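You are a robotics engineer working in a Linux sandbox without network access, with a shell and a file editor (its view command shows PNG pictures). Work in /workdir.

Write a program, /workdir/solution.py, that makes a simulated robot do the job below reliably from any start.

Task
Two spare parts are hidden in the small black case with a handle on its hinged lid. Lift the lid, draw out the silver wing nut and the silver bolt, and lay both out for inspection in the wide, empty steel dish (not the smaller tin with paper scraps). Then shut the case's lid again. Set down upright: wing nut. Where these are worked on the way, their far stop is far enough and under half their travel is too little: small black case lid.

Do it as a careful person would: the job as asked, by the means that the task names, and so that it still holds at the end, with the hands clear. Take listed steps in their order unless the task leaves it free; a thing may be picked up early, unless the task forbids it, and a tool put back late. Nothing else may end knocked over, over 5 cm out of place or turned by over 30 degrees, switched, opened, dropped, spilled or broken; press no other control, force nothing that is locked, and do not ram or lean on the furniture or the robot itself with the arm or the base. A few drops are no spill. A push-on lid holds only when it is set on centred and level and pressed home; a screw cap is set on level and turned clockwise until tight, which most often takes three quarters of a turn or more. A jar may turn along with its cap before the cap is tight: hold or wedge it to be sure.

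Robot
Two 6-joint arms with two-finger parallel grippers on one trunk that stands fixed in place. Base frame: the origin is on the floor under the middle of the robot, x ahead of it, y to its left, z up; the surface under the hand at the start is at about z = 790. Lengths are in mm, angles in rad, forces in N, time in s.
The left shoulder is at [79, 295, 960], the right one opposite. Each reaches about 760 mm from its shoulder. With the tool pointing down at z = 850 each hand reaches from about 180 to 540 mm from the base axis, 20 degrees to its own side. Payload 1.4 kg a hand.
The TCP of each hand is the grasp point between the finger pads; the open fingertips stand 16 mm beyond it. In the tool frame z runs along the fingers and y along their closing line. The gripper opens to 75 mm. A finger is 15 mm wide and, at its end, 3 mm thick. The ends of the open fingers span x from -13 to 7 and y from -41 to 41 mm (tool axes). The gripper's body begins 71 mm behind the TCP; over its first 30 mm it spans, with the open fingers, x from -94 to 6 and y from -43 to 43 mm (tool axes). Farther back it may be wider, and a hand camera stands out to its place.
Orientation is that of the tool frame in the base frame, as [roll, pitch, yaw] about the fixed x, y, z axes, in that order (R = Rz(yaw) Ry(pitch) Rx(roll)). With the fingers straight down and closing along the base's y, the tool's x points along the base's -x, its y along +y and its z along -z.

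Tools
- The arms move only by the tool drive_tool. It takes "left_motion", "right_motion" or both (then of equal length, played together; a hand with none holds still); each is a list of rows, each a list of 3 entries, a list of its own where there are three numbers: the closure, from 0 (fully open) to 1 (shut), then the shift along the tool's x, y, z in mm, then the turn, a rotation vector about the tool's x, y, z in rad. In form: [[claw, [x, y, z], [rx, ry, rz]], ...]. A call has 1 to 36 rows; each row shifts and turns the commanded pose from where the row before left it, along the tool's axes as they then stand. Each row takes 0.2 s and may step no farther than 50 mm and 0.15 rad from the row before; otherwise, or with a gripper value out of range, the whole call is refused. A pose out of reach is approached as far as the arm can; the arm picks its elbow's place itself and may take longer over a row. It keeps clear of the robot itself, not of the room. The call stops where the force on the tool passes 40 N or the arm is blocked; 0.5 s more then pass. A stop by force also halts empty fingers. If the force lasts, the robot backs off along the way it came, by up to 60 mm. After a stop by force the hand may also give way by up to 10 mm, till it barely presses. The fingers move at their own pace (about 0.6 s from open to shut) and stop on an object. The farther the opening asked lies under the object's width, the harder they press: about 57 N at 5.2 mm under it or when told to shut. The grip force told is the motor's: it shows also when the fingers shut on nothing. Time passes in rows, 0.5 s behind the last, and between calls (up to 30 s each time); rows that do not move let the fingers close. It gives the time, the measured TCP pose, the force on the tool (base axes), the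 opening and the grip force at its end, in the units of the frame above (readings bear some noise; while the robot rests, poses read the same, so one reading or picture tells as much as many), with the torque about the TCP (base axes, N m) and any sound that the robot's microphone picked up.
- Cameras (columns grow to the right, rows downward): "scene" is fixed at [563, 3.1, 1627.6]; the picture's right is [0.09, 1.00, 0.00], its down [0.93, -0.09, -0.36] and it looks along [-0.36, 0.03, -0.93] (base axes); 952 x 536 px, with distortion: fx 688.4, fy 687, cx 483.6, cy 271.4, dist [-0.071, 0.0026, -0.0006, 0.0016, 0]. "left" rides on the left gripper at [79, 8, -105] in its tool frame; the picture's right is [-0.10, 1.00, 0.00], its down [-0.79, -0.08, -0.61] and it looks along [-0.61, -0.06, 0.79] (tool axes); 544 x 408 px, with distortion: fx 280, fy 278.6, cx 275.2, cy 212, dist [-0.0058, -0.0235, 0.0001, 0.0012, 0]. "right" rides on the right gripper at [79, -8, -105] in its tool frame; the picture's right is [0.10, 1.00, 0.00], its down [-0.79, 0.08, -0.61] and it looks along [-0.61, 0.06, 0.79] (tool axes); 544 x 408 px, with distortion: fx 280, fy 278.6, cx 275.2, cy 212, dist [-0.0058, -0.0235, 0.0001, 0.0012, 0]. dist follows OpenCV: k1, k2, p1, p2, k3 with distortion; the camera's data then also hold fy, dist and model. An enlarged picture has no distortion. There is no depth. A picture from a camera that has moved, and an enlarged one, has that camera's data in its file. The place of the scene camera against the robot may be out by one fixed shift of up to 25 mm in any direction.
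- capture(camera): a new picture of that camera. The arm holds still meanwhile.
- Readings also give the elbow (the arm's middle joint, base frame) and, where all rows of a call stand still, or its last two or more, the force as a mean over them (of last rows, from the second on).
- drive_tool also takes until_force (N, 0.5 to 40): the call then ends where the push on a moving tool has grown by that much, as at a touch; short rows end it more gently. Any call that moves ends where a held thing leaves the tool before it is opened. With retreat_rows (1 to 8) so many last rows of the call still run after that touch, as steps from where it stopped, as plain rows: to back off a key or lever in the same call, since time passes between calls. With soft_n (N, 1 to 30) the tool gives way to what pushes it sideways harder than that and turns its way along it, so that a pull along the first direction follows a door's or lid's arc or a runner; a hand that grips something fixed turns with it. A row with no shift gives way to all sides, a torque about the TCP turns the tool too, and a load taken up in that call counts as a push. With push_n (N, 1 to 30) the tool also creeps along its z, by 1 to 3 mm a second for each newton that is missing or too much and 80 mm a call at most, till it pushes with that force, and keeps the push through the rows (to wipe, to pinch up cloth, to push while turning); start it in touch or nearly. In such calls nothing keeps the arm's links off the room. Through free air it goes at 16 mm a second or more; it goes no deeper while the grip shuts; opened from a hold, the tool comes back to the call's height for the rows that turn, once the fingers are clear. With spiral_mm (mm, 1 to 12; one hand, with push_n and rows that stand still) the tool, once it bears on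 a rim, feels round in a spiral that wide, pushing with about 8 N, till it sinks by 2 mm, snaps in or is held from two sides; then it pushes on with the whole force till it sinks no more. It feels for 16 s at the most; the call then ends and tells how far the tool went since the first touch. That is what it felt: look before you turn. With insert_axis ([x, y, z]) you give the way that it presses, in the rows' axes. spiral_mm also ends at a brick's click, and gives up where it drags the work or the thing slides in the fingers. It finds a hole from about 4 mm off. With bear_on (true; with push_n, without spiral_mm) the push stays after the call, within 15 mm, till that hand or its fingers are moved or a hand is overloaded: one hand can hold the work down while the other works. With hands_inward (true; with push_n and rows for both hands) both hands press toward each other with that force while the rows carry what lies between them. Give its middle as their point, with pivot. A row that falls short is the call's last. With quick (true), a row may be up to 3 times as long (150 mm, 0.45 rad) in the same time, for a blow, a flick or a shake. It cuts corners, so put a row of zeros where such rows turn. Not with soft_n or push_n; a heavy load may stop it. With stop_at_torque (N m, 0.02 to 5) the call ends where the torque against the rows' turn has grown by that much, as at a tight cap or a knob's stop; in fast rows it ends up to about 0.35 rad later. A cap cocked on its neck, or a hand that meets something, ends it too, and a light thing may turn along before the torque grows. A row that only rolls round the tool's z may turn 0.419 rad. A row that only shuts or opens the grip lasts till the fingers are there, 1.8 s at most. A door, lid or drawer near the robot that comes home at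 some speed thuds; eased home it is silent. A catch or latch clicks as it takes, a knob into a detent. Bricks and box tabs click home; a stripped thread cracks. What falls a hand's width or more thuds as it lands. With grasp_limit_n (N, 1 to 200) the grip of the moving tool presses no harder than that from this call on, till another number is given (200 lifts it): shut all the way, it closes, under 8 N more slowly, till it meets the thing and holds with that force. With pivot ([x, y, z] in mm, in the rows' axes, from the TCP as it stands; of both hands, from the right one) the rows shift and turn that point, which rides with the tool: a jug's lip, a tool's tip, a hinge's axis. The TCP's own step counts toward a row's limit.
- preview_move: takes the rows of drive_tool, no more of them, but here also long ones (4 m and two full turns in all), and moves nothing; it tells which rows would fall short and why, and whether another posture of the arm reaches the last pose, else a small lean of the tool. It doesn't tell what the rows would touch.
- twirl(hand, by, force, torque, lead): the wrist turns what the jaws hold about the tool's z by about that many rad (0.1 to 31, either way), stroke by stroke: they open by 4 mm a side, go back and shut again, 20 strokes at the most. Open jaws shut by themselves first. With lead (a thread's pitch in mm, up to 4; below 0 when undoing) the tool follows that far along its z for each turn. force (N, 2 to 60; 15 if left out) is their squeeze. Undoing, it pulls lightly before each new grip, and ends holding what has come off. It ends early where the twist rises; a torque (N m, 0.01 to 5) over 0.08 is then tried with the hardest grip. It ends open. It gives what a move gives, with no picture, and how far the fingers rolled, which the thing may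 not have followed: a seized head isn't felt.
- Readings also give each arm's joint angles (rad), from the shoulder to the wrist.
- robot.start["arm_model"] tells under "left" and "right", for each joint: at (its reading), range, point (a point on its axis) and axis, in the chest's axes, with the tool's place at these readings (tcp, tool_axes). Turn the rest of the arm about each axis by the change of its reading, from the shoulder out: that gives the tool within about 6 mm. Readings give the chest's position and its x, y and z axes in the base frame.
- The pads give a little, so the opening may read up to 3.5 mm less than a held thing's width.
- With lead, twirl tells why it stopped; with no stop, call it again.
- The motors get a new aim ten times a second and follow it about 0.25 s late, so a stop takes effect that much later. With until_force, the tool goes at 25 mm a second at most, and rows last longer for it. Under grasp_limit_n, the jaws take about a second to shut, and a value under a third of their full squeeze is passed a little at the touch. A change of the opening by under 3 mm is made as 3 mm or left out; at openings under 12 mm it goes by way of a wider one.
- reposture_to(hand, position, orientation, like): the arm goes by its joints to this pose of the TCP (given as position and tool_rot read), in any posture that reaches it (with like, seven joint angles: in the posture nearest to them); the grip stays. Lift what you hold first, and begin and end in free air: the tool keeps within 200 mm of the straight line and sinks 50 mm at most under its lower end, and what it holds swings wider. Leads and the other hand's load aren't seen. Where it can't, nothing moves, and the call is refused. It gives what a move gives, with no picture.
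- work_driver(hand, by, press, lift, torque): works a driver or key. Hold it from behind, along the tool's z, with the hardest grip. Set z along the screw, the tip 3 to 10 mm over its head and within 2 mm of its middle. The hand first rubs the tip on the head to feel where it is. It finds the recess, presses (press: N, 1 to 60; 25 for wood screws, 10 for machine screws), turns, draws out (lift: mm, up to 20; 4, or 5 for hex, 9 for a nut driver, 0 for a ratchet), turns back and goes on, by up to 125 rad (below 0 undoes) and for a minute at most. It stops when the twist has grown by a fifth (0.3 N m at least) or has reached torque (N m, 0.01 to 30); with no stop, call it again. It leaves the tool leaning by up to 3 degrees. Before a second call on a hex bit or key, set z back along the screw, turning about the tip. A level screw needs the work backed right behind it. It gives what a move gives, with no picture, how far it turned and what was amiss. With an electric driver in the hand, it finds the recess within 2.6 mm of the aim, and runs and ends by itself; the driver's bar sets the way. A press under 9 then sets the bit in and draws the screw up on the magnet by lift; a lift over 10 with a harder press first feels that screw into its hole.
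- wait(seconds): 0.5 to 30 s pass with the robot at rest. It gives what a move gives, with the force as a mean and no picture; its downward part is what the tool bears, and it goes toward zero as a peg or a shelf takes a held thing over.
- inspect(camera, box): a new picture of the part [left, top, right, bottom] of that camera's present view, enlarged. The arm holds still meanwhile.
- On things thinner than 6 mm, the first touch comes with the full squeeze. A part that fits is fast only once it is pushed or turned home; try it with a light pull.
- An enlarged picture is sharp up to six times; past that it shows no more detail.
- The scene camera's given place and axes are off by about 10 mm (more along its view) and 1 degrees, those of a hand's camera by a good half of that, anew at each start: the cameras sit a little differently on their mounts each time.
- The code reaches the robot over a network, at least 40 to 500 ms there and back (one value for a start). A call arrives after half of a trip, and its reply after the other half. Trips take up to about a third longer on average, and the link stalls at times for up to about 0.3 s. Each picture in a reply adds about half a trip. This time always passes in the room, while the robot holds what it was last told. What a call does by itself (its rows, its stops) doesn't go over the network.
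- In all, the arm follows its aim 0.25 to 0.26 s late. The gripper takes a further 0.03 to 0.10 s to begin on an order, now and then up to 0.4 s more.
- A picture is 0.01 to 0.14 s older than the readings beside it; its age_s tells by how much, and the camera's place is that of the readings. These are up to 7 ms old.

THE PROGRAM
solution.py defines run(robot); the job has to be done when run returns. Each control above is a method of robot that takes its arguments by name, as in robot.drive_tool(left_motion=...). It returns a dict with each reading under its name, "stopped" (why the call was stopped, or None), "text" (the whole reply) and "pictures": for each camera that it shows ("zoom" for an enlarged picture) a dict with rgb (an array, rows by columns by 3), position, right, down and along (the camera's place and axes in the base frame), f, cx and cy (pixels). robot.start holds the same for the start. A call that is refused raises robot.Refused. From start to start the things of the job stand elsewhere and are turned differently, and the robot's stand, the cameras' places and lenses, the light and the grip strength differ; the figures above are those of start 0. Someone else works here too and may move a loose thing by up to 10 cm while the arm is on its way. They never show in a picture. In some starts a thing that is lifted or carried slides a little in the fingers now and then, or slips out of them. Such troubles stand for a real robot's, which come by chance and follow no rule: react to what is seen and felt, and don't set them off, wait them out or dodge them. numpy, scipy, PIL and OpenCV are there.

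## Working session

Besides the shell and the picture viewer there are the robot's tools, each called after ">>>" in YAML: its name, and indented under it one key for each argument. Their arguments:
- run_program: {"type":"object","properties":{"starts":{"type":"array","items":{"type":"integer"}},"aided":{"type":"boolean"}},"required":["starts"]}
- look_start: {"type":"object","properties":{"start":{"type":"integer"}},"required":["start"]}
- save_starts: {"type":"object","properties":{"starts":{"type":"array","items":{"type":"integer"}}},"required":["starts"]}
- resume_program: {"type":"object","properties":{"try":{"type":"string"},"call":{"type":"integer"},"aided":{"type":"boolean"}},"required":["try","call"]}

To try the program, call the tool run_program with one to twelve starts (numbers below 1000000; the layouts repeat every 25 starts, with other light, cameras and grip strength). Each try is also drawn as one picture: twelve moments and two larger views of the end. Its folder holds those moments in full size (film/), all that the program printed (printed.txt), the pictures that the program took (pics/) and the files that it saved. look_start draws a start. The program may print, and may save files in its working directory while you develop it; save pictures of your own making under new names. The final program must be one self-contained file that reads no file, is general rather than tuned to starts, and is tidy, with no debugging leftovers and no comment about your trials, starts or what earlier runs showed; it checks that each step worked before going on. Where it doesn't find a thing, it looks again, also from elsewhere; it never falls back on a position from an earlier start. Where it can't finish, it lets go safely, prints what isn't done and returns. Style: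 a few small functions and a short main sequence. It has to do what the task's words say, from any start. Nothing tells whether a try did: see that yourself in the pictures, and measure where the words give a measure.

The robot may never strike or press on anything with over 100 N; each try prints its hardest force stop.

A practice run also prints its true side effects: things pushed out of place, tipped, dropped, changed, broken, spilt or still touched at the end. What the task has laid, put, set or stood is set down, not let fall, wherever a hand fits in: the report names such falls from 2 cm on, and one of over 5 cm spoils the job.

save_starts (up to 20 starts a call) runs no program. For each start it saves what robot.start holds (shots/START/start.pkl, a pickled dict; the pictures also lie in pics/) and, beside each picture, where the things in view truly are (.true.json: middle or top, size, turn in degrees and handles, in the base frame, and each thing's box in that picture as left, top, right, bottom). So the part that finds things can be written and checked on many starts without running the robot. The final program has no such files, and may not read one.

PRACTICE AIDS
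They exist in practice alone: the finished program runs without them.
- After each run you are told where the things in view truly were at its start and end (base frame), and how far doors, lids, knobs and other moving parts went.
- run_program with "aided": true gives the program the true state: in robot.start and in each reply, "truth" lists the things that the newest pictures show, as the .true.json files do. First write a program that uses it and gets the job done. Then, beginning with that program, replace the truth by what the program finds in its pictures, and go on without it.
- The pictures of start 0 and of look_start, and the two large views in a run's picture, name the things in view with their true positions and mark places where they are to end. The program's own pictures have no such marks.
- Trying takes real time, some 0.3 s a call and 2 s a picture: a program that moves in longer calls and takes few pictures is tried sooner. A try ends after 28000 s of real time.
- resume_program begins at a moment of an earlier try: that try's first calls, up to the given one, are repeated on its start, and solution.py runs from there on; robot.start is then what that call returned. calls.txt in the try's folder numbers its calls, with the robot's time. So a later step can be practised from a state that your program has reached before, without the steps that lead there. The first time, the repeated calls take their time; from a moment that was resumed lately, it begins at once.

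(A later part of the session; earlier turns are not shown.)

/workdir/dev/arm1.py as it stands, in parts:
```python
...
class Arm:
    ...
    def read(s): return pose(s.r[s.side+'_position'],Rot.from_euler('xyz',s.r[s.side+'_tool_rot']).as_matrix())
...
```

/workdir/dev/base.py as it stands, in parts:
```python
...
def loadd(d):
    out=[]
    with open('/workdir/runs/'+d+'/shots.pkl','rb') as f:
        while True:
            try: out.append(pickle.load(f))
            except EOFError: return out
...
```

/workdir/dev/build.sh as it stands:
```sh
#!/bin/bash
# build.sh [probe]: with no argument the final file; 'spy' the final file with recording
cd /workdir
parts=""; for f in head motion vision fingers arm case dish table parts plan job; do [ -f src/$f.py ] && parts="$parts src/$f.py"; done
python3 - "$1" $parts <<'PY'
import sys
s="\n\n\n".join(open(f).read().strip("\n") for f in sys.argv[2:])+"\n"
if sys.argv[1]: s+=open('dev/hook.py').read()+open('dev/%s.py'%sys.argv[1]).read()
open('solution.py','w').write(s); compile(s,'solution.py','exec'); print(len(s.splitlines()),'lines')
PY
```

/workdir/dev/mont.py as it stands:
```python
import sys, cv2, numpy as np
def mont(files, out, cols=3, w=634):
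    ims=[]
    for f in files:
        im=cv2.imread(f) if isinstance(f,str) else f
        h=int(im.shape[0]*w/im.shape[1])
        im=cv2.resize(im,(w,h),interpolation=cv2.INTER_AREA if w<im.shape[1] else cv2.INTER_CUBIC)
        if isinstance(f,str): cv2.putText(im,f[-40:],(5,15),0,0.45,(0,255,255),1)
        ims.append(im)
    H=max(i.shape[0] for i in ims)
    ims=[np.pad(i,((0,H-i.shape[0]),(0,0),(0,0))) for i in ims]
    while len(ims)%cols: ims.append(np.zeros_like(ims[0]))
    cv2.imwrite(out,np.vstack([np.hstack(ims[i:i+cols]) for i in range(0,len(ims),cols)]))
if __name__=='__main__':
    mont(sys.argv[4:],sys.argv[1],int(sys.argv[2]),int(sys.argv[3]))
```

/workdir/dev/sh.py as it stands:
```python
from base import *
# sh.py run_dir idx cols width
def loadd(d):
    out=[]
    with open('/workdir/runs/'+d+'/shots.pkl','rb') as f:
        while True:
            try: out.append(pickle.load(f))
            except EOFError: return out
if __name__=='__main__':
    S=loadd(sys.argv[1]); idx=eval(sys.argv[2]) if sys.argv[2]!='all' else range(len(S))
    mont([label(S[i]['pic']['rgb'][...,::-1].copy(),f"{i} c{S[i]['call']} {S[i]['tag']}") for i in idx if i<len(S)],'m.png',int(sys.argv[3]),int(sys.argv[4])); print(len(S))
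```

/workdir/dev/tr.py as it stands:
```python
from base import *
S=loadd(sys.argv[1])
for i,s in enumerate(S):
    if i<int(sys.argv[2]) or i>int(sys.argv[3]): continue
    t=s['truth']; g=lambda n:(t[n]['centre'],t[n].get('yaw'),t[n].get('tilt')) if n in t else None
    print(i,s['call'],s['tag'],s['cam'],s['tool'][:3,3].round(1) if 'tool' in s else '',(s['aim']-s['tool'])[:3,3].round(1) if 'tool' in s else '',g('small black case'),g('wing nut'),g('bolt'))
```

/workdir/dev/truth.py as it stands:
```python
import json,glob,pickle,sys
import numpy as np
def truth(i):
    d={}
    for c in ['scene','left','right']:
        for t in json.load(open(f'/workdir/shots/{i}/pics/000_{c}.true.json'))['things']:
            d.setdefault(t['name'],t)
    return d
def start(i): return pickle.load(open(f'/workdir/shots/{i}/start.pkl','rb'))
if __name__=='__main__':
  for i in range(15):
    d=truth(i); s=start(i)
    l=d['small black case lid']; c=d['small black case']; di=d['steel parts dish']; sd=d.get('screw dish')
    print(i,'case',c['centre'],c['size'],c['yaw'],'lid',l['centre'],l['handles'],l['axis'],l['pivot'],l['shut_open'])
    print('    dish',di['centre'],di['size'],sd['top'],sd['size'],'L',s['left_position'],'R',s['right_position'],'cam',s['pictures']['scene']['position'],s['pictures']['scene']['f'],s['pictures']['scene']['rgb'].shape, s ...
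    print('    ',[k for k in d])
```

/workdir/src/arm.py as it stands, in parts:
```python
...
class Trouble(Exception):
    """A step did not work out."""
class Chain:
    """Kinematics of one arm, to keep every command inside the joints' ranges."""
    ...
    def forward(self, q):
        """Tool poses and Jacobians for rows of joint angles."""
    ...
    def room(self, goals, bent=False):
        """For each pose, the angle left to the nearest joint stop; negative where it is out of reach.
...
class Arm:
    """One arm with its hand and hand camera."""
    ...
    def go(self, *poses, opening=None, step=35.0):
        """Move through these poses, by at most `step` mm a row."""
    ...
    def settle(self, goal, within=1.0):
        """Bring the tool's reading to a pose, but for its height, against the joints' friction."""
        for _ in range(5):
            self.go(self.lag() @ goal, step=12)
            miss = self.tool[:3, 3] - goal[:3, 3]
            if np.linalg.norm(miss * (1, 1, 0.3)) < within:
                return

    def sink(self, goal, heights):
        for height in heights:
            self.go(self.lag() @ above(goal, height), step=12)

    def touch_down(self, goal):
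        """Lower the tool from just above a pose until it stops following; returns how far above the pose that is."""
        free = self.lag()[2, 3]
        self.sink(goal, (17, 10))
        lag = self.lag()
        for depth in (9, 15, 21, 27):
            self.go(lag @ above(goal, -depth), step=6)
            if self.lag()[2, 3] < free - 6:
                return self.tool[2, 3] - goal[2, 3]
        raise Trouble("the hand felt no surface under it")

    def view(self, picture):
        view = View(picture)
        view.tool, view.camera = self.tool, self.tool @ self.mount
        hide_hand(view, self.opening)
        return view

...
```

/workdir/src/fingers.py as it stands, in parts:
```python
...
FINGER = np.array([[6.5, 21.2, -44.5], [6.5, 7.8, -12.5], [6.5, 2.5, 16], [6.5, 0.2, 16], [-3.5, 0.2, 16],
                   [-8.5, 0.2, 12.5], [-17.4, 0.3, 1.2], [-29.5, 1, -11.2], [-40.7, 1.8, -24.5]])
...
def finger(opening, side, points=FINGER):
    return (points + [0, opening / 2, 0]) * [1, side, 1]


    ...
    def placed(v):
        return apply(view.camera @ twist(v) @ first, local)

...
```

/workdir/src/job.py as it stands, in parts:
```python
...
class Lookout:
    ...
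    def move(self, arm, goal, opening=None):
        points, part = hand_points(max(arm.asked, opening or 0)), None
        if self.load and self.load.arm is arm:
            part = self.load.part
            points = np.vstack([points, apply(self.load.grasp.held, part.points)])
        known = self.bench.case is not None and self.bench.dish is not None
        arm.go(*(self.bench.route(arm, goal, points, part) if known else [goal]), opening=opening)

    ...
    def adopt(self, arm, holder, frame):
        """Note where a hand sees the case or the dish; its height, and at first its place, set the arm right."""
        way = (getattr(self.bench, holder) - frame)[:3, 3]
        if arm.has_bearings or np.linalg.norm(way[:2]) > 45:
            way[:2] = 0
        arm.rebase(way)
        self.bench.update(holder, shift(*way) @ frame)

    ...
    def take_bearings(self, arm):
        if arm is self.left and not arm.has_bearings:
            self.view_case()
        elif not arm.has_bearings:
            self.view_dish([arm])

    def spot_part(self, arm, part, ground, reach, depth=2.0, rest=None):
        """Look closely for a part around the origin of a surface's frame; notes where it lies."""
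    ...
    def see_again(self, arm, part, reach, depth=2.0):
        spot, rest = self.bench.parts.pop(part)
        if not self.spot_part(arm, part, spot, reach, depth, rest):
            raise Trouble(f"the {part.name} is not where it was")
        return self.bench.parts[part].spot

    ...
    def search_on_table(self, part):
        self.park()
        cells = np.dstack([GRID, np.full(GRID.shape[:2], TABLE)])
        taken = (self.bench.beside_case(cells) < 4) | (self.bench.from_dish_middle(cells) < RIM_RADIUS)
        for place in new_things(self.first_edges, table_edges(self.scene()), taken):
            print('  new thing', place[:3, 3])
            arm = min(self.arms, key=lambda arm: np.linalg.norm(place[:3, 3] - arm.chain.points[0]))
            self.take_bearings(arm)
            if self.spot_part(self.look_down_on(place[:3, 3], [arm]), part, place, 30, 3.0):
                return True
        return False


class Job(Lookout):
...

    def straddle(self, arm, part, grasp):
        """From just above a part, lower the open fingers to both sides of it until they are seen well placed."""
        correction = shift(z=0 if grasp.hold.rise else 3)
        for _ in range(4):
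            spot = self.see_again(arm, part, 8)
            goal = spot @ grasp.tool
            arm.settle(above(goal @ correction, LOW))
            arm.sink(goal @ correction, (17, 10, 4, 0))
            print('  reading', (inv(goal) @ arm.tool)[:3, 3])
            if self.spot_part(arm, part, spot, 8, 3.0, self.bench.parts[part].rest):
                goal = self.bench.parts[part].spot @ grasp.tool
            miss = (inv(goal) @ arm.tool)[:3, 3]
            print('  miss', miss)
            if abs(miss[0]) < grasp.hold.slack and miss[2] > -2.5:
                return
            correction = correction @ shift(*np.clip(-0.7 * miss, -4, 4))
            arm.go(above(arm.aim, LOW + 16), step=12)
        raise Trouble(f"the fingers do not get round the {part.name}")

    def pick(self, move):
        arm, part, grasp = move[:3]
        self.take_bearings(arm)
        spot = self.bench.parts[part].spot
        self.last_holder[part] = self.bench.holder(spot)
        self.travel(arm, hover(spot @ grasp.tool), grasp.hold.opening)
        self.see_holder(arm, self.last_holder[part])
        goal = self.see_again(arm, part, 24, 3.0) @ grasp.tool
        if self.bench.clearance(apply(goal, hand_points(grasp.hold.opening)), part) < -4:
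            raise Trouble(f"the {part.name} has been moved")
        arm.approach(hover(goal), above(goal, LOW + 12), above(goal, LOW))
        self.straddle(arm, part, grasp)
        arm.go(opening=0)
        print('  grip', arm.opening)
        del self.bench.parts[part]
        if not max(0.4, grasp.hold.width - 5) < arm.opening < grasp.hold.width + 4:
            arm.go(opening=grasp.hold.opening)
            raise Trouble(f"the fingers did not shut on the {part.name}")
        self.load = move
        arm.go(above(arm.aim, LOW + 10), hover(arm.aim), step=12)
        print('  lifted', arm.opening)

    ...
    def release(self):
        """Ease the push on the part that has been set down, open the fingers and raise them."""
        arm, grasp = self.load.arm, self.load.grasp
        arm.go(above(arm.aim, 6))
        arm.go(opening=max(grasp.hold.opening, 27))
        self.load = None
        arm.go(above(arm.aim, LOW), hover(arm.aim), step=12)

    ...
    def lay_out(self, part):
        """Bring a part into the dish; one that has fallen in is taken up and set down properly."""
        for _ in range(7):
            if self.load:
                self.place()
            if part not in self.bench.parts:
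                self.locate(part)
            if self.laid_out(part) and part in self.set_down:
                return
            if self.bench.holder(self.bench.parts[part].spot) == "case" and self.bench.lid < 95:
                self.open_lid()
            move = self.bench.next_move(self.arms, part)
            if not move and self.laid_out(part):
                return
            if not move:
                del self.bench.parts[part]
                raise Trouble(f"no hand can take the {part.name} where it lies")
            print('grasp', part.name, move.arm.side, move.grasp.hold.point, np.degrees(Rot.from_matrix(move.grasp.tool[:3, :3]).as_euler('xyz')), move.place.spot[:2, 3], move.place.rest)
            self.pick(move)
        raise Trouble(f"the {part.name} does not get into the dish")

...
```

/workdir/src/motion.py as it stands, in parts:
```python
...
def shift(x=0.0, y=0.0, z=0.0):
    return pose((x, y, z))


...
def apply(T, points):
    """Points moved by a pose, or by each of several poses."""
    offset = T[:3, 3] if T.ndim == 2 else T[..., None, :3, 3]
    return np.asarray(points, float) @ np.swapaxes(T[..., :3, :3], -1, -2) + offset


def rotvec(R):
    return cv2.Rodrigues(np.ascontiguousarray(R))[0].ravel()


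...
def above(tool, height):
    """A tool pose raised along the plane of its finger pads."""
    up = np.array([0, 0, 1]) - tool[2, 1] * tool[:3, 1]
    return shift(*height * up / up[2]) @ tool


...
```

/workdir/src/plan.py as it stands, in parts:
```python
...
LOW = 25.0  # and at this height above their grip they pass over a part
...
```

>>> run_program:
  starts: [7,2,34]
  aided: true

```text
start 7: the program ran to its end; ended at 128 s after 89 calls; force stops 0; side effects: none; picture: runs/024_start7/film.png
truly, at the start (base frame, mm): small black case lid middle [451.0, 100.0, 835.0], turned to -0.0 degrees (shut 0.0, open 100.0); screw dish top [435.0, -217.0, 804.0], turned -121.0 degrees; small black case middle [450.0, 100.0, 808.0], turned -90.0 degrees; steel parts dish middle [435.0, -217.0, 811.0], turned -121.0 degrees; short white plate middle [615.0, 330.0, 795.0], turned 1.0 degrees; batch card middle [615.0, 40.0, 791.0], turned -87.0 degrees; liner paper wad middle [610.0, -241.0, 801.0]
truly, at the end (base frame, mm): small black case lid middle [451.0, 100.0, 835.0], turned to -0.0 degrees (shut 0.0, open 100.0); screw dish top [435.0, -217.0, 804.0], turned -121.0 degrees; small black case middle [450.0, 100.0, 808.0], turned -90.0 degrees; steel parts dish middle [435.0, -217.0, 811.0], turned -121.0 degrees; batch card middle [615.0, 40.0, 791.0], turned -87.0 degrees; liner paper wad middle [610.0, -241.0, 801.0]; scrap tin middle [630.0, -250.0, 820.0], turned -90.0 degrees; liner paper wad middle [649.0, -243.0, 799.0]; liner paper wad middle [628.0, -270.0, 803.0]; ink pad middle [760.0, -20.0, 798.0], turned -90.0 degrees; rubber stamp middle [760.0, 80.0, 829.0], turned -90.0 degrees; hex key middle [800.0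, -140.0, 792.0], turned -20.0 degrees; short white plate middle [615.0, 330.0, 795.0], turned 1.0 degrees
truly, parts that move: small black case lid turns from 0 (shut) to 100 (open) degrees: -0 at the start, -0 to -0 on the way, -0 at the end
  case left 1.0 0 [ 26.8 -39.8  15. ]
left [380. -20. 790.] -90 15 25:-7.4 18:-6.7 12:-7.1 9:-6.9 6:-6.9 3:-6.8 0:-7.2 -3:-7.6 -6:-6.4 -9:-7.9 -12:-10.5 -15:-13.4 -18:-16.1
left [380. 240. 790.] 0 5 25:-2.9 18:-4.5 12:-5.1 9:-3.8 6:-4.0 3:-4.6 0:-4.7 -3:-4.5 -6:-3.9 -9:-4.1 -12:-4.2 -15:-4.6 -18:-7.2 -21:-10.1
there is no free way for the left arm to [384. -24. 869.]
  dish right 0.92 [ 10.4 -18.8  -3.1]
right [380. -20. 790.] 40 15 25:-6.5 18:-5.9 12:-5.5 9:-5.8 6:-6.2 3:-6.2 0:-7.1 -3:-9.6 -6:-12.6 -9:-15.4
right [380. -80. 790.] 0 -5 25:-6.2 18:-6.2 12:-5.0 9:-5.5 6:-5.4 3:-6.7 0:-9.6 -3:-12.5 -6:-15.4
right [380. -20. 790.] 90 25 25:-5.2 18:-5.8 12:-5.2 9:-5.9 6:-5.9 3:-6.1 0:-6.4 -3:-9.5 -6:-12.3 -9:-15.2

start 2: the program ran to its end; ended at 119 s after 87 calls; force stops 0; side effects: none; picture: runs/024_start2/film.png
truly, at the start (base frame, mm): small black case lid middle [451.0, 150.0, 835.0], turned to -0.0 degrees (shut 0.0, open 100.0); screw dish top [410.0, -122.0, 804.0], turned -172.0 degrees; steel parts dish middle [410.0, -122.0, 811.0], turned -172.0 degrees; small black case middle [450.0, 150.0, 808.0], turned -90.0 degrees; short white plate middle [615.0, 380.0, 795.0], turned 1.0 degrees; batch card middle [615.0, 90.0, 791.0], turned -87.0 degrees; liner paper wad middle [610.0, -191.0, 801.0]; scrap tin middle [630.0, -200.0, 820.0], turned -90.0 degrees
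truly, at the end (base frame, mm): small black case lid middle [451.0, 150.0, 835.0], turned to -0.0 degrees (shut 0.0, open 100.0); screw dish top [410.0, -122.0, 804.0], turned -172.0 degrees; steel parts dish middle [410.0, -122.0, 811.0], turned -172.0 degrees; small black case middle [450.0, 150.0, 808.0], turned -90.0 degrees; batch card middle [615.0, 90.0, 791.0], turned -87.0 degrees; liner paper wad middle [610.0, -191.0, 801.0]; scrap tin middle [630.0, -200.0, 820.0], turned -90.0 degrees; liner paper wad middle [649.0, -193.0, 799.0]; liner paper wad middle [628.0, -220.0, 803.0]; ink pad middle [760.0, 30.0, 798.0], turned -90.0 degrees; rubber stamp middle [760.0, 130.0, 829.0], turned -90.0 degrees; hex key middle [800.0, -90.0, 792.0], turned -20.0 degrees; short white plate middle [615.0, 380.0, 795.0], turned 1.0 degrees
truly, parts that move: small black case lid turns from 0 (shut) to 100 (open) degrees: -0 at the start, -0 to -0 on the way, -0 at the end
  case left 1.0 0 [ 14.8 -22.2   2.1]
left [360.  40. 790.] -90 15 25:-4.3 18:-6.1 12:-6.0 9:-5.7 6:-5.7 3:-4.9 0:-6.2 -3:-9.0 -6:-11.7 -9:-14.4 -12:-17.3
left [380. 300. 790.] 0 5 25:-4.7 18:-4.5 12:-3.8 9:-3.7 6:-4.2 3:-3.7 0:-3.2 -3:-4.2 -6:-7.0 -9:-9.8 -12:-12.9
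there is no free way for the left arm to [364.  36. 869.]
  dish right 0.93 [ 13.9 -16.4  -0.9]
right [360.  40. 790.] 40 15 25:-4.7 18:-6.0 12:-6.3 9:-5.0 6:-5.5 3:-6.0 0:-7.9 -3:-10.8 -6:-13.7 -9:-16.6
right [380.   0. 790.] 0 -5 25:-4.2 18:-2.6 12:-5.3 9:-7.3 6:-5.9 3:-5.2 0:-7.7 -3:-10.9 -6:-13.5 -9:-16.4
right [360.  40. 790.] 90 25 25:-1.1 18:-3.1 12:-6.3 9:-5.1 6:-6.0 3:-5.3 0:-7.9 -3:-10.6 -6:-13.5 -9:-16.4

start 34: the program ran to its end; ended at 115 s after 85 calls; force stops 0; side effects: none; picture: runs/024_start34/film.png
truly, at the start (base frame, mm): small black case lid middle [400.0, 100.0, 835.0], turned to -0.0 degrees (shut 0.0, open 100.0); screw dish top [361.0, -253.0, 804.0], turned 68.0 degrees; small black case middle [400.0, 100.0, 808.0], turned -90.0 degrees; steel parts dish middle [361.0, -253.0, 811.0], turned 68.0 degrees; short white plate middle [565.0, 330.0, 795.0], turned 1.0 degrees; batch card middle [565.0, 40.0, 791.0], turned -87.0 degrees; liner paper wad middle [560.0, -240.0, 801.0]; scrap tin middle [580.0, -250.0, 820.0], turned -90.0 degrees; liner paper wad middle [578.0, -270.0, 803.0]; liner paper wad middle [599.0, -243.0, 799.0]; rubber stamp middle [710.0, 80.0, 829.0], turned -90.0 degrees
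truly, at the end (base frame, mm): small black case lid middle [400.0, 100.0, 835.0], turned to -0.0 degrees (shut 0.0, open 100.0); screw dish top [361.0, -253.0, 804.0], turned 68.0 degrees; small black case middle [400.0, 100.0, 808.0], turned -90.0 degrees; steel parts dish middle [361.0, -253.0, 811.0], turned 68.0 degrees; batch card middle [565.0, 40.0, 791.0], turned -87.0 degrees; liner paper wad middle [560.0, -240.0, 801.0]; scrap tin middle [580.0, -250.0, 820.0], turned -90.0 degrees; liner paper wad middle [599.0, -243.0, 799.0]; liner paper wad middle [578.0, -270.0, 803.0]; ink pad middle [710.0, -20.0, 798.0], turned -90.0 degrees; rubber stamp middle [710.0, 80.0, 829.0], turned -90.0 degrees; short white plate middle [565.0, 330.0, 795.0], turned 1.0 degrees; hex key middle [750.0, -140.0, 792.0], turned -20.0 degrees
truly, parts that move: small black case lid turns from 0 (shut) to 100 (open) degrees: -0 at the start, -0 to -0 on the way, -0 at the end
  case left 0.99 0 [-10.4  17.9   2.3]
left [340. -40. 790.] -90 15 25:-4.2 18:-5.4 12:-5.5 9:-5.4 6:-5.8 3:-5.5 0:-5.7 -3:-8.0 -6:-10.7 -9:-13.6 -12:-16.5
left [360. 220. 790.] 0 5 25:-0.9 18:-3.7 12:-3.3 9:-3.3 6:-3.0 3:-2.7 0:-2.6 -3:-3.2 -6:-6.1 -9:-9.0 -12:-11.9 -15:-14.8
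there is no free way for the left arm to [344. -44. 869.]
  dish right 0.93 [-16.3  14.   -0.6]
right [340. -40. 790.] 40 15 25:-4.5 18:-3.8 12:-3.4 9:-4.2 6:-4.3 3:-3.6 0:-3.5 -3:-5.6 -6:-8.5 -9:-11.4 -12:-14.3
right [ 360. -260.  790.] 0 -5 25:-3.0 18:-3.4 12:-6.6 9:-12.8 6:-15.7
right [340. -40. 790.] 90 25 25:-3.3 18:-4.8 12:-4.0 9:-4.4 6:-4.4 3:-4.4 0:-4.2 -3:-5.2 -6:-8.1 -9:-11.0 -12:-13.9
```

```bash
cd /workdir && python3 - <<'E'
p='src/arm.py'; s=open(p).read()
old=s[s.index("    def touch_down(self"):s.index("    def view(self")]
new='''    def touch_down(self, goal):
        """Lower the tool from just above a pose until it stops following; returns how far above the pose that is."""
        self.sink(goal, (18, 12))
        free = self.lag()[2, 3]
        for height in range(9, -31, -3):
            before, lag = self.tool[2, 3], self.lag()
            lag[2, 3] = free
            self.go(lag @ above(goal, height))
            if before - self.tool[2, 3] < 0.8 and self.lag()[2, 3] < free - 3:
                return self.tool[2, 3] - goal[2, 3]
        raise Trouble("the hand felt no surface under it")

    def fingertips(self):
        return apply(self.tool, np.vstack([finger(self.opening, side, FINGER[2:6]) for side in (-1, 1)]))

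'''
s=s.replace(old,new); open(p,'w').write(s)
p='src/job.py'; s=open(p).read()
old=s[s.index("    def straddle(self"):s.index("    def pick(self")]
new='''    def straddle(self, arm, part, grasp):
        """From just above a part, lower the open fingers to both sides of it until they are seen well placed."""
        hold, spot = grasp.hold, self.see_again(arm, part, 8)
        for _ in range(4):
            goal, height = spot @ grasp.tool, 0.0
            arm.settle(above(goal, LOW))
            if hold.rise:
                arm.sink(goal, (18, 12, 6, 0))
            else:
                arm.touch_down(goal)
                height = min(apply(inv(spot), arm.fingertips())[:, 2].min(), 12)
            print('  touch', round(height, 1), 'reading', (inv(goal) @ arm.tool)[:3, 3])
            spot = spot @ shift(z=height)
            if self.spot_part(arm, part, spot, 8 + min(abs(height), 10), 0.7, self.bench.parts[part].rest):
                spot = self.bench.parts[part].spot
            along = (inv(spot @ grasp.tool) @ arm.tool)[0, 3]
            across = apply(inv(arm.tool) @ spot, hold.point)[1]
            print('  miss', round(along, 1), round(across, 1))
            if abs(along) < hold.slack and abs(across) < (hold.opening - hold.width) / 2:
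                return
            arm.go(above(arm.aim, LOW + 16), step=12)
        raise Trouble(f"the fingers do not get round the {part.name}")

'''
s=s.replace(old,new)
s=s.replace("np.linalg.norm(way[:2]) > 45","np.linalg.norm(way[:2]) > 60")
s=s.replace("        arm.go(above(arm.aim, 6))\n","        arm.go(above(arm.aim, 4))\n")
open(p,'w').write(s)
E
dev/build.sh spy; cd dev; python3 tr.py 022_start7 20 40 | cut -c1-100;  python3 sh.py 022_start7 "range(27,33)" 3 640
```

```text
1496 lines
20 79 view_case  left [443.6 104.7 947.8] [ 1.2 -1.4 -2.9] ([456.0, 100.0, 808.0], -88.0, 0) ([438.0
21 81 view_case  left [432.  142.8 872. ] [ 2.6 -1.3 -2.3] ([456.0, 100.0, 808.0], -88.0, 0) ([438.0
22 82 view_case  left [432.  142.8 875.5] [ 2.6 -1.3 -2.3] ([456.0, 100.0, 808.0], -88.0, 0) ([438.0
23 86 view_case  left [432.4 146.9 838.1] [-1.9  0.8 -7.5] ([456.0, 100.0, 808.0], -88.0, 0) ([438.0
24 92 view_case  left [430.8 149.2 808.4] [ -1.3   2.2 -10.6] ([456.0, 100.0, 808.0], -88.0, 0) ([43
25 104 place  left [412.5 -55.8 880. ] [-36.7  30.  -10.1] ([461.0, 100.0, 808.0], -90.0, 0) ([438.0
26 107 pick bolt right [405.6 -27.1 874. ] [ 0.   0.1 -4.1] ([461.0, 100.0, 808.0], -90.0, 0) ([438.
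27 110 survey  scene   ([461.0, 100.0, 808.0], -90.0, 0) ([438.0, -192.0, 814.0], -160.0, 0) ([410.0
28 112 view_dish  right [ 412.1 -203.7  925.5] [ 3.4  1.6 -0.5] ([461.0, 100.0, 808.0], -90.0, 0) ([
29 114 view_dish  right [406.8 -13.7 871.6] [ 1.9  1.5 -2.1] ([461.0, 100.0, 808.0], -90.0, 0) ([438
30 118 view_dish  right [405.2  -9.5 829.7] [-2.5 -0.  -5.8] ([461.0, 100.0, 808.0], -90.0, 0) ([438
31 127 view_dish  right [412.7  -5.2 807.7] [ -1.7  -2.1 -13.3] ([461.0, 100.0, 808.0], -90.0, 0) ([
32 131 place  right [ 413.8 -225.4  865.3] [0.7 1.3 4.2] ([461.0, 100.0, 808.0], -90.0, 0) ([438.0, 
33 140 place  right [ 413.7 -217.6  863.6] [ 2.6 -0.3  5.8] ([461.0, 100.0, 808.0], -90.0, 0) ([438.
34 143 view_case  left [443.5 111.9 949.3] [-0.3 -2.2 -4.3] ([461.0, 100.0, 808.0], -90.0, 0) ([438.
35 145 swing_by_edge  left [475.6 123.  952.7] [ 1.6 -1.9 -4.5] ([461.0, 100.0, 808.0], -90.0, 0) ([
36 150 view_case  left [429.3 121.1 940.9] [ 0.1 -0.4  3.6] ([461.0, 100.0, 808.0], -90.0, 0) ([438.
37 152 lower_by_handle  left [494.8 119.9 953.6] [ 0.9 -0.9 -4.2] ([461.0, 100.0, 808.0], -90.0, 0) 
38 156 lead_handle  left [460.4 123.9 881.2] [ 1.4 -1.4  6.2] ([464.0, 100.0, 808.0], -89.0, 0) ([43
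39 162 view_case  left [425.  120.6 947.2] [-0.3 -0.4 -2.9] ([467.0, 100.0, 808.0], -89.0, 0) ([438.
40 165 view_dish  right [ 415.4 -197.1  926. ] [ 4.3 -0.3 -1. ] ([467.0, 100.0, 808.0], -89.0, 0) ([
43
```

View /workdir/dev/m.png

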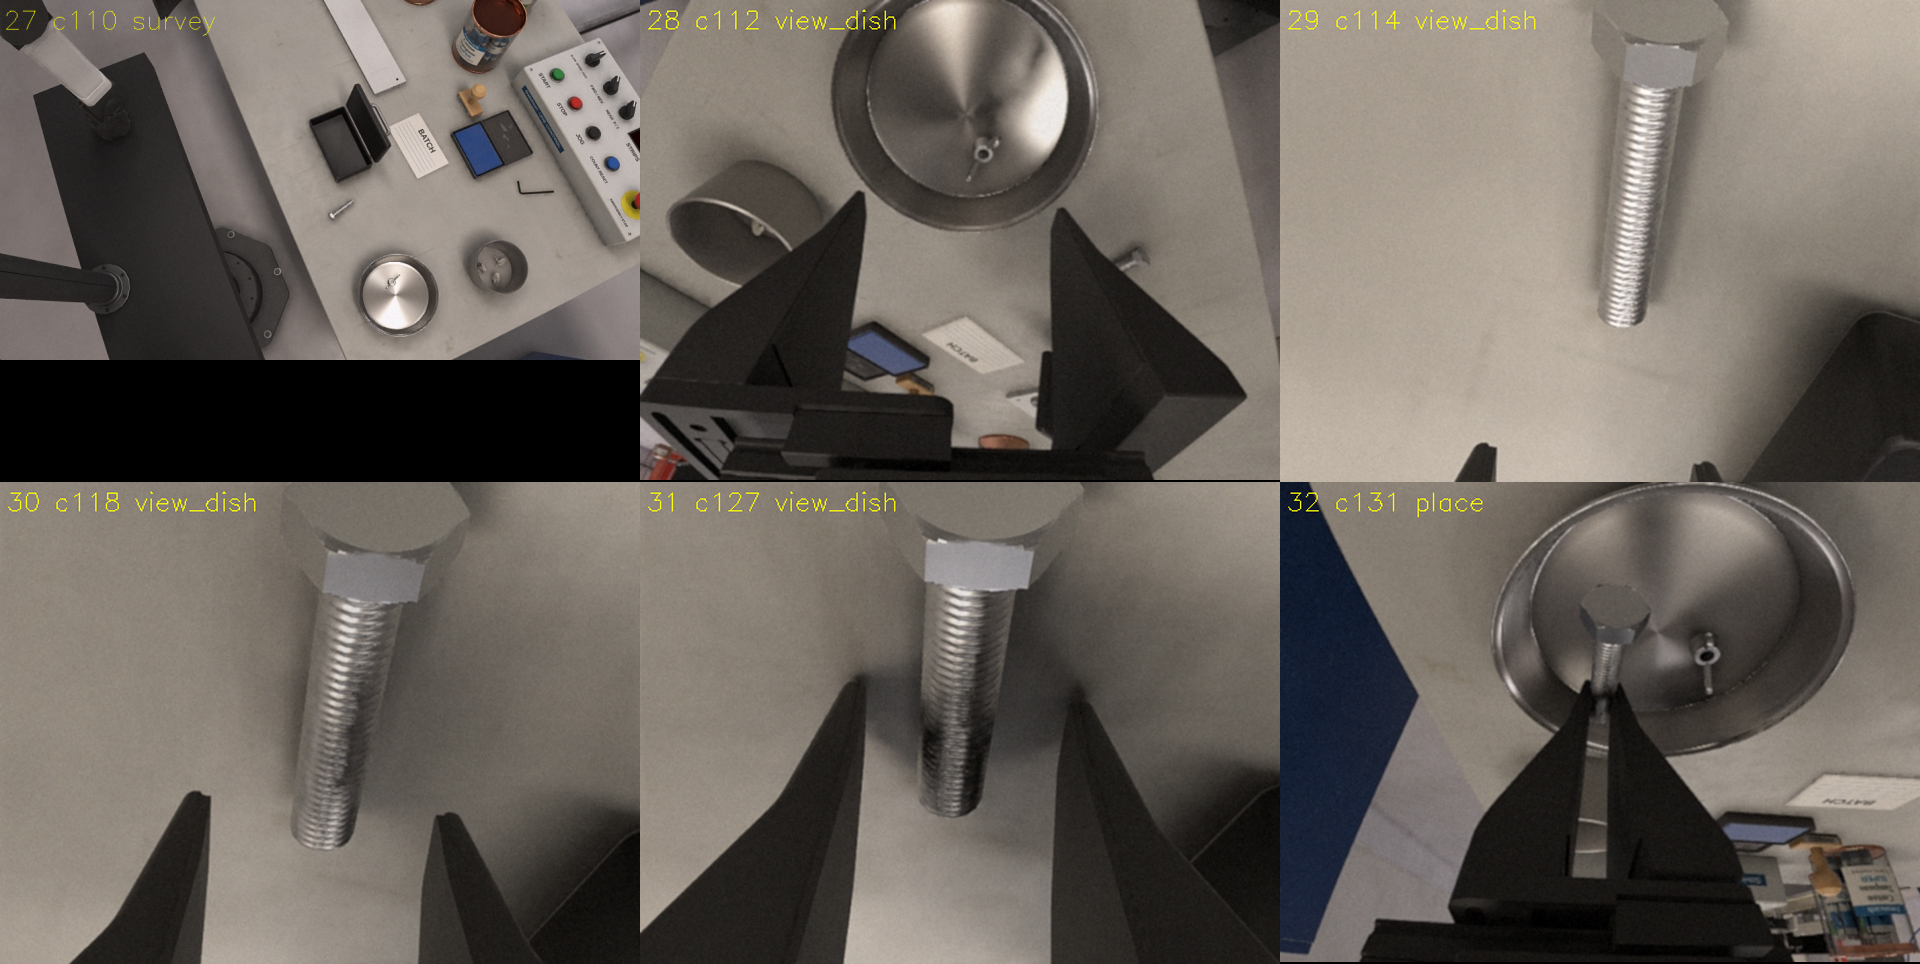

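```bash
cd /workdir/dev && sed -n 92,108p ../runs/022_start7/calls.txt | cut -c1-260; python3 - <<'E'
from base import *
S=loadd('022_start7'); s=S[25]
print(s['tool'],s['aim'],np.degrees(rotvec(s['aim'][:3,:3].T@s['tool'][:3,:3])))
st=start(7) if callable(start) else None
c=Chain(st,'left'); print(c.low,c.high)
off=np.array([-28.6,31.9,0])
for T in (s['aim'],s['tool']):
    G=shift(*-off)@T; print(G[:3,3],c.room(G))
E
ls ../runs/022_start7/ ../runs/022_start7/film
```

```text
92 152.3 s inspect
93 154.0 s drive_tool
94 156.2 s drive_tool
95 160.5 s drive_tool
96 161.8 s drive_tool
97 162.9 s drive_tool
98 164.1 s drive_tool
99 165.3 s drive_tool
100 166.6 s drive_tool
101 167.7 s drive_tool
102 169.0 s drive_tool
103 171.1 s drive_tool
104 171.6 s inspect
105 177.2 s drive_tool
106 180.9 s drive_tool
107 181.2 s inspect
108 183.2 s drive_tool
[[ -0.92  -0.32   0.23 412.54]
 [ -0.36   0.93  -0.1  -55.84]
 [ -0.18  -0.18  -0.97 880.  ]
 [  0.     0.     0.     1.  ]] [[ -0.94  -0.34   0.08 375.89]
 [ -0.34   0.94   0.03 -25.86]
 [ -0.09   0.    -1.   869.94]
 [  0.     0.     0.     1.  ]] [10.24 -5.58 -0.66]
[-2.58 -1.54  0.03 -1.54  0.03 -2.06] [3.02 2.06 3.05 1.54 3.11 2.06]
[404.49 -57.76 869.94] [0.1]
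[441.14 -87.74 880.  ] [0.29]
../runs/022_start7/:
calls.txt
film
film.png
log.txt
pics
printed.txt
shots.pkl
solution.py

../runs/022_start7/film:
00_0s.png
01_15s.png
02_38s.png
03_58s.png
04_74s.png
05_90s.png
06_117s.png
07_141s.png
08_169s.png
09_198s.png
10_247s.png
11_287s.png
```

```bash
cd /workdir/dev && python3 - <<'E'
from base import *
S=loadd('022_start7'); s=S[25]
st=start(7); c=Chain(st,'left')
def ik(G):
    q=c.zero[None].copy()
    for _ in range(40):
        T,J=c.forward(q); spin=Rot.from_matrix(G[:3,:3]@T[0,:3,:3].T).as_rotvec(); miss=np.r_[G[:3,3]-T[0,:3,3],200*spin]
        st=np.linalg.solve(J[0]@J[0].T+25*np.eye(6),J[0]@miss); q+=st/max(1,2*abs(st).max())
    return q[0]
off=np.array([-28.6,31.9,0])
print(s['pic']['position'],(s['tool']@s['mount'])[:3,3])
for T in (s['aim'],s['tool'],shift(z=-60)@s['aim']):
    G=shift(*-off)@T; print(G[:3,3],ik(G))
for i in (24,23): print(S[i]['pic']['position'],(S[i]['tool']@S[i]['mount'])[:3,3])
print(st['arm_model']['left'])
E
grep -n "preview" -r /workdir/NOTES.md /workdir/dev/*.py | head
```

```text
[339.2 -94.5 969.2] [318.74 -64.33 953.39]
[404.49 -57.76 869.94] [0.75 1.11 0.55 1.44 1.65 1.1 ]
[441.14 -87.74 880.  ] [0.75 1.1  0.55 1.25 1.65 1.09]
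[404.49 -57.76 809.94] [0.75 1.1  0.81 1.19 1.65 1.1 ]
[447.4 210.7 910.3] [423.03 236.27 889.69]
[449.  209.  939.3] [424.85 234.35 919.  ]
{'at': [0.42883, 0.07924, 0.0, 1.6825, 1.37183, 1.55875, 0.42481], 'range': [[-2.58309, 3.01942], [-1.53589, 2.05949], [0.0, 0.0], [0.03491, 3.05433], [-1.53589, 1.53589], [0.03491, 3.10669], [-2.05949, 2.05949]], 'point': [[60.0, 300.0, -40.9], [78.2, 291.7, 0.0], [78.2, 291.7, 0.0], [97.2, 283.0, 263.2], [326.3, 178.2, 275.6], [362.8, 161.6, 201.9], [326.9, 177.5, 166.3]], 'axis': [[0.0, 0.0, -1.0], [0.4158, 0.9095, 0.0], [0.0, 0.0, 0.0], [0.4158, 0.9095, 0.0], [0.4158, 0.9095, 0.0], [0.9094, -0.4158, 0.0081], [-0.0023, 0.0143, 0.9999]], 'slides': [False, False, False, False, False, False, False], 'tcp': [283.2, 175.8, 35.2], 'tool_axes': [[-1.0, 0.0041, -0.0024], [0.0041, 0.9999, -0.0143], [0.0023, -0.0143, -0.9999]]}
```

```bash
cd /workdir && cat > solution.py <<'E'
import numpy as np
def run(robot):
    r=robot.start
    print(r['text'][:900])
    for k in range(3):
        r=robot.wait(seconds=1); print(r['left_position'],r['left_tool_rot'],r['left_joint angles'],r['left_force'],r['left_moment'])
    for k in range(3):
        r=robot.drive_tool(left_motion=[[0.64,[0,0,8],[0,0,0]]]); print(r['left_position'],r['left_tool_rot'],r['left_joint angles'],r['left_force'],r['left_moment'],r['text'][:200])
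E
tail -5 runs/022_start7/calls.txt; head -3 runs/022_start7/calls.txt
```

```text
164 281.5 s drive_tool
165 281.8 s capture
166 282.4 s inspect
167 283.6 s inspect
168 286.9 s drive_tool
1 2.6 s drive_tool
2 5.9 s drive_tool
3 6.2 s capture
```

>>> resume_program:
  try: "022_start7"
  call: 103

```text
start 7: the program ran to its end; ended at 180 s after 6 calls; force stops 0; side effects: none; picture: runs/025_start7/film.png
truly, at the start (base frame, mm): small black case lid middle [451.0, 100.0, 835.0], turned to -0.0 degrees (shut 0.0, open 100.0); screw dish top [435.0, -217.0, 804.0], turned -121.0 degrees; small black case middle [450.0, 100.0, 808.0], turned -90.0 degrees; steel parts dish middle [435.0, -217.0, 811.0], turned -121.0 degrees; short white plate middle [615.0, 330.0, 795.0], turned 1.0 degrees; batch card middle [615.0, 40.0, 791.0], turned -87.0 degrees; liner paper wad middle [610.0, -241.0, 801.0]
truly, at the end (base frame, mm): small black case lid middle [517.0, 101.0, 865.0], turned to 100.0 degrees (shut 0.0, open 100.0); wing nut middle [438.0, -192.0, 814.0], turned -160.0 degrees; screw dish top [435.0, -217.0, 804.0], turned -121.0 degrees; bolt middle [410.0, -21.0, 798.0], turned 17.0 degrees; small black case middle [461.0, 100.0, 808.0], turned -90.0 degrees; steel parts dish middle [435.0, -217.0, 811.0], turned -121.0 degrees; batch card middle [615.0, 40.0, 791.0], turned -87.0 degrees; liner paper wad middle [610.0, -241.0, 801.0]; scrap tin middle [630.0, -250.0, 820.0], turned -90.0 degrees; liner paper wad middle [649.0, -243.0, 799.0]; liner paper wad middle [628.0, -270.0, 803.0]; ink pad middle [760.0, -20.0, 798.0], turned -90.0 degrees; rubber stamp middle [760.0, 80.0, 829.0], turned -90.0 degrees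; hex key middle [800.0, -140.0, 792.0], turned -20.0 degrees; short white plate middle [615.0, 330.0, 795.0], turned 1.0 degrees
truly, parts that move: small black case lid turns from 0 (shut) to 100 (open) degrees: -0 at the start, -0 to 100 on the way, 100 at the end
clock: 171.1
left_position: [440.8, -87.9, 888.3]
left_tool_rot: [-2.96, 0.183, -2.772]
left_force: [-10.5, 10.3, -5.4]
left_moment: [-0.92, -1.03, -0.03]
left_opening: 27.4
left_gripper_force: 0.0
left_joint angles: [0.747, 1.119, 0.0, 0.48, 1.3, 1.653, 1.091]
left_elbow: [248.8, 125.1, 1074.9]
right_position: [212.8, -465.6, 984.4]
right_tool_rot: [-3.14, 0.01, 3.142]
right_force: [-1.9, 0.9, -1.1]
right_moment: [-0.02, 0.02, -0.03]
right_opening: 30.2
right_gripper_force: 0.1
right_joint angles: [-0.703, -0.066, 0.0, 1.869, 1.328, 1.566, -0.703]
right_elbow: [62.1, -302.1, 1223.0]
left joints allow a turn about the tool's z of: [0.0, -0.873]
chest position: [0.0, 0.1, 960.0]
chest axes: [[1.0, 0.0, 0.0], [0.0, 1.0, 0.0], [0.0, 0.0, 1.0]]
[439.4, -86.2, 885.3] [-2.969, 0.178, -2.773] [0.747, 1.114, 0.0, 0.499, 1.295, 1.651, 1.091] [-9.6, 9.2, -5.2] [-0.89, -0.99, -0.02]
[439.4, -86.4, 885.3] [-2.969, 0.178, -2.773] [0.747, 1.114, 0.0, 0.499, 1.295, 1.651, 1.091] [-9.6, 9.0, -5.0] [-0.86, -1.03, -0.03]
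[439.4, -86.5, 885.4] [-2.969, 0.178, -2.773] [0.747, 1.114, 0.0, 0.499, 1.295, 1.651, 1.091] [-9.1, 9.4, -5.8] [-0.87, -1.02, 0.02]
[425.5, -73.8, 858.7] [-3.06, 0.133, -2.789] [0.747, 1.141, 0.0, 0.541, 1.326, 1.651, 1.091] [7.8, -8.6, -1.9] [-0.49, -0.56, 0.0] clock: 177.8
left_position: [425.5, -73.8, 858.7]
left_tool_rot: [-3.06, 0.133, -2.789]
left_force: [7.8, -8.6, -1.9]
left_moment: [-0.49, -0.56, 0.0]
left_opening: 27.4
left_gripper_force: 0.1
left_j
[417.5, -65.9, 857.8] [-3.095, 0.115, -2.793] [0.747, 1.119, 0.0, 0.588, 1.34, 1.651, 1.091] [0.7, -0.2, -1.6] [-0.26, -0.34, -0.04] clock: 178.8
left_position: [417.5, -65.9, 857.8]
left_tool_rot: [-3.095, 0.115, -2.793]
left_force: [0.7, -0.2, -1.6]
left_moment: [-0.26, -0.34, -0.04]
left_opening: 27.4
left_gripper_force: 0.0
lef
[410.4, -58.4, 847.0] [-3.138, 0.092, -2.796] [0.745, 1.122, 0.0, 0.625, 1.347, 1.651, 1.089] [5.3, -5.5, -0.1] [-0.06, -0.1, 0.0] clock: 179.9
left_position: [410.4, -58.4, 847.0]
left_tool_rot: [-3.138, 0.092, -2.796]
left_force: [5.3, -5.5, -0.1]
left_moment: [-0.06, -0.1, 0.0]
left_opening: 27.4
left_gripper_force: 0.2
left_j
```

```bash
cd /workdir && cat > solution.py <<'E'
import numpy as np, cv2
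def run(robot):
    def sh(r,t): print(t,r['left_position'],r['left_joint angles'],r['left_force'],r['left_moment'],r['stopped'],[l for l in r['text'].splitlines() if not l.startswith(('left_','right','chest','clock'))])
    r=robot.capture(camera='scene')
    print(robot.preview_move(left_motion=[[0.64,[0,0,1],[0,0,0]]])['text'][:600])
    for k in range(5): sh(robot.drive_tool(left_motion=[[0.64,[0,0,8],[0,0,0]]]),'down')
    for k in range(5): sh(robot.drive_tool(left_motion=[[0.64,[0,0,-8],[0,0,0]]]),'up')
    for k in range(4): sh(robot.drive_tool(left_motion=[[0.64,[5,8,0],[0,0,0]]]),'in')
    for k in range(4): sh(robot.drive_tool(left_motion=[[0.64,[0,0,-8],[0,0,0]]]),'up')
E
```

```text
(no output)
```

>>> resume_program:
  try: "022_start7"
  call: 103

```text
start 7: the program ran to its end; ended at 192 s after 20 calls; force stops 0; side effects: none; picture: runs/026_start7/film.png
truly, at the start (base frame, mm): small black case lid middle [451.0, 100.0, 835.0], turned to -0.0 degrees (shut 0.0, open 100.0); screw dish top [435.0, -217.0, 804.0], turned -121.0 degrees; small black case middle [450.0, 100.0, 808.0], turned -90.0 degrees; steel parts dish middle [435.0, -217.0, 811.0], turned -121.0 degrees; short white plate middle [615.0, 330.0, 795.0], turned 1.0 degrees; batch card middle [615.0, 40.0, 791.0], turned -87.0 degrees; liner paper wad middle [610.0, -241.0, 801.0]
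truly, at the end (base frame, mm): small black case lid middle [517.0, 101.0, 865.0], turned to 100.0 degrees (shut 0.0, open 100.0); wing nut middle [438.0, -192.0, 814.0], turned -160.0 degrees; screw dish top [435.0, -217.0, 804.0], turned -121.0 degrees; bolt middle [410.0, -21.0, 798.0], turned 17.0 degrees; small black case middle [461.0, 100.0, 808.0], turned -90.0 degrees; steel parts dish middle [435.0, -217.0, 811.0], turned -121.0 degrees; batch card middle [615.0, 40.0, 791.0], turned -87.0 degrees; liner paper wad middle [610.0, -241.0, 801.0]; scrap tin middle [630.0, -250.0, 820.0], turned -90.0 degrees; liner paper wad middle [649.0, -243.0, 799.0]; liner paper wad middle [628.0, -270.0, 803.0]; ink pad middle [760.0, -20.0, 798.0], turned -90.0 degrees; rubber stamp middle [760.0, 80.0, 829.0], turned -90.0 degrees; short white plate middle [615.0, 330.0, 795.0], turned 1.0 degrees; hex key middle [800.0, -140.0, 792.0], turned -20.0 degrees
truly, parts that move: small black case lid turns from 0 (shut) to 100 (open) degrees: -0 at the start, -0 to 100 on the way, 100 at the end
1.8, -1.3] [0.03, 0.03, -0.04] None ["left joints allow a turn about the tool's z of: [0.349, -0.873]"]
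up [406.3, -54.3, 840.7] [0.745, 1.101, 0.0, 0.689, 1.318, 1.653, 1.091] [-5.7, 5.1, -2.2] [-0.03, -0.06, 0.01] None ["left joints allow a turn about the tool's z of: [0.349, -0.873]"]
up [406.1, -54.7, 849.4] [0.747, 1.096, 0.0, 0.665, 1.344, 1.653, 1.091] [-0.7, 0.5, -2.2] [-0.03, -0.04, -0.01] None ["left joints allow a turn about the tool's z of: [0.349, -0.873]"]
up [414.4, -63.1, 867.6] [0.749, 1.084, 0.0, 0.618, 1.346, 1.653, 1.091] [-3.1, 4.6, -1.5] [-0.21, -0.25, -0.02] None ["left joints allow a turn about the tool's z of: [0.175, -0.873]"]
up [423.4, -72.2, 874.2] [0.749, 1.094, 0.0, 0.572, 1.328, 1.653, 1.091] [-11.3, 11.4, -4.4] [-0.49, -0.51, -0.06] None ["left joints allow a turn about the tool's z of: [0.175, -0.873]"]
up [431.8, -80.6, 883.3] [0.75, 1.098, 0.0, 0.532, 1.311, 1.653, 1.091] [-10.2, 11.1, -5.7] [-0.73, -0.8, -0.05] None ["left joints allow a turn about the tool's z of: [0.0, -0.873]"]
in [400.9, -52.6, 868.6] [0.75, 1.042, 0.0, 0.695, 1.361, 1.653, 1.093] [10.8, -9.0, 0.1] [-0.11, -0.11, -0.04] None ["left joints allow a turn about the tool's z of: [0.349, -0.873]"]
in [390.9, -44.7, 876.9] [0.752, 0.956, 0.0, 0.822, 1.325, 1.653, 1.094] [7.9, -7.5, 0.2] [-0.01, 0.02, -0.06] None ["left joints allow a turn about the tool's z of: [1.047, -0.873]"]
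in [382.0, -37.4, 871.5] [0.754, 0.906, 0.0, 0.937, 1.274, 1.653, 1.096] [7.2, -6.5, 0.6] [0.07, 0.06, -0.08] None ["left joints allow a turn about the tool's z of: [3.316, -0.873]"]
in [375.1, -31.7, 872.2] [0.756, 0.853, 0.0, 1.028, 1.234, 1.653, 1.098] [5.8, -5.0, 2.0] [0.03, 0.04, -0.06] None ["left joints allow a turn about the tool's z of: [3.316, -0.873]"]
up [373.0, -30.8, 876.4] [0.757, 0.845, 0.0, 1.026, 1.248, 1.653, 1.098] [1.2, -0.4, -2.5] [0.03, -0.02, -0.04] None ["left joints allow a turn about the tool's z of: [3.316, -0.873]"]
up [373.2, -31.4, 884.7] [0.757, 0.843, 0.0, 0.998, 1.276, 1.653, 1.1] [1.1, 0.6, -1.9] [-0.05, -0.03, -0.03] None ["left joints allow a turn about the tool's z of: [3.316, -0.873]"]
up [372.5, -31.3, 892.6] [0.759, 0.841, 0.0, 0.97, 1.307, 1.653, 1.1] [1.2, 0.3, -1.9] [-0.06, -0.08, -0.06] None ["left joints allow a turn about the tool's z of: [3.316, -0.873]"]
up [372.7, -31.3, 900.9] [0.759, 0.84, 0.0, 0.941, 1.335, 1.653, 1.1] [0.4, 1.0, -2.6] [-0.05, -0.02, -0.07] None ["left joints allow a turn about the tool's z of: [3.316, -0.873]"]
```

```bash
cd /workdir && python3 - <<'E'
p='src/job.py'; s=open(p).read()
s=s.replace("        self.take_bearings(arm)\n        spot = self.bench.parts[part].spot\n","        spot = self.bench.parts[part].spot\n")
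s=s.replace("            self.pick(move)\n","            if move.arm.has_bearings:\n                self.pick(move)\n            else:\n                self.take_bearings(move.arm)\n")
s=s.replace("        for _ in range(7):\n            if self.load:","        for _ in range(9):\n            if self.load:")
open(p,'w').write(s)
p='dev/hook.py'; s=open(p).read()
s+='''_go=Arm.go
def _g(s,*a,**k):
    _go(s,*a,**k); d=(s.aim-s.tool)[:3,3]; r=np.degrees(np.linalg.norm(rotvec(s.aim[:3,:3].T@s.tool[:3,:3])))
    if np.linalg.norm(d)>17 or r>5: print('   [call %d LAG %s %s rot %.1f at %s q %s]'%(s.robot.n,s.side,d,r,s.tool[:3,3],s.robot.last[s.side+'_joint angles']))
Arm.go=_g
'''
open(p,'w').write(s)
E
dev/build.sh spy
```

```text
1503 lines
```

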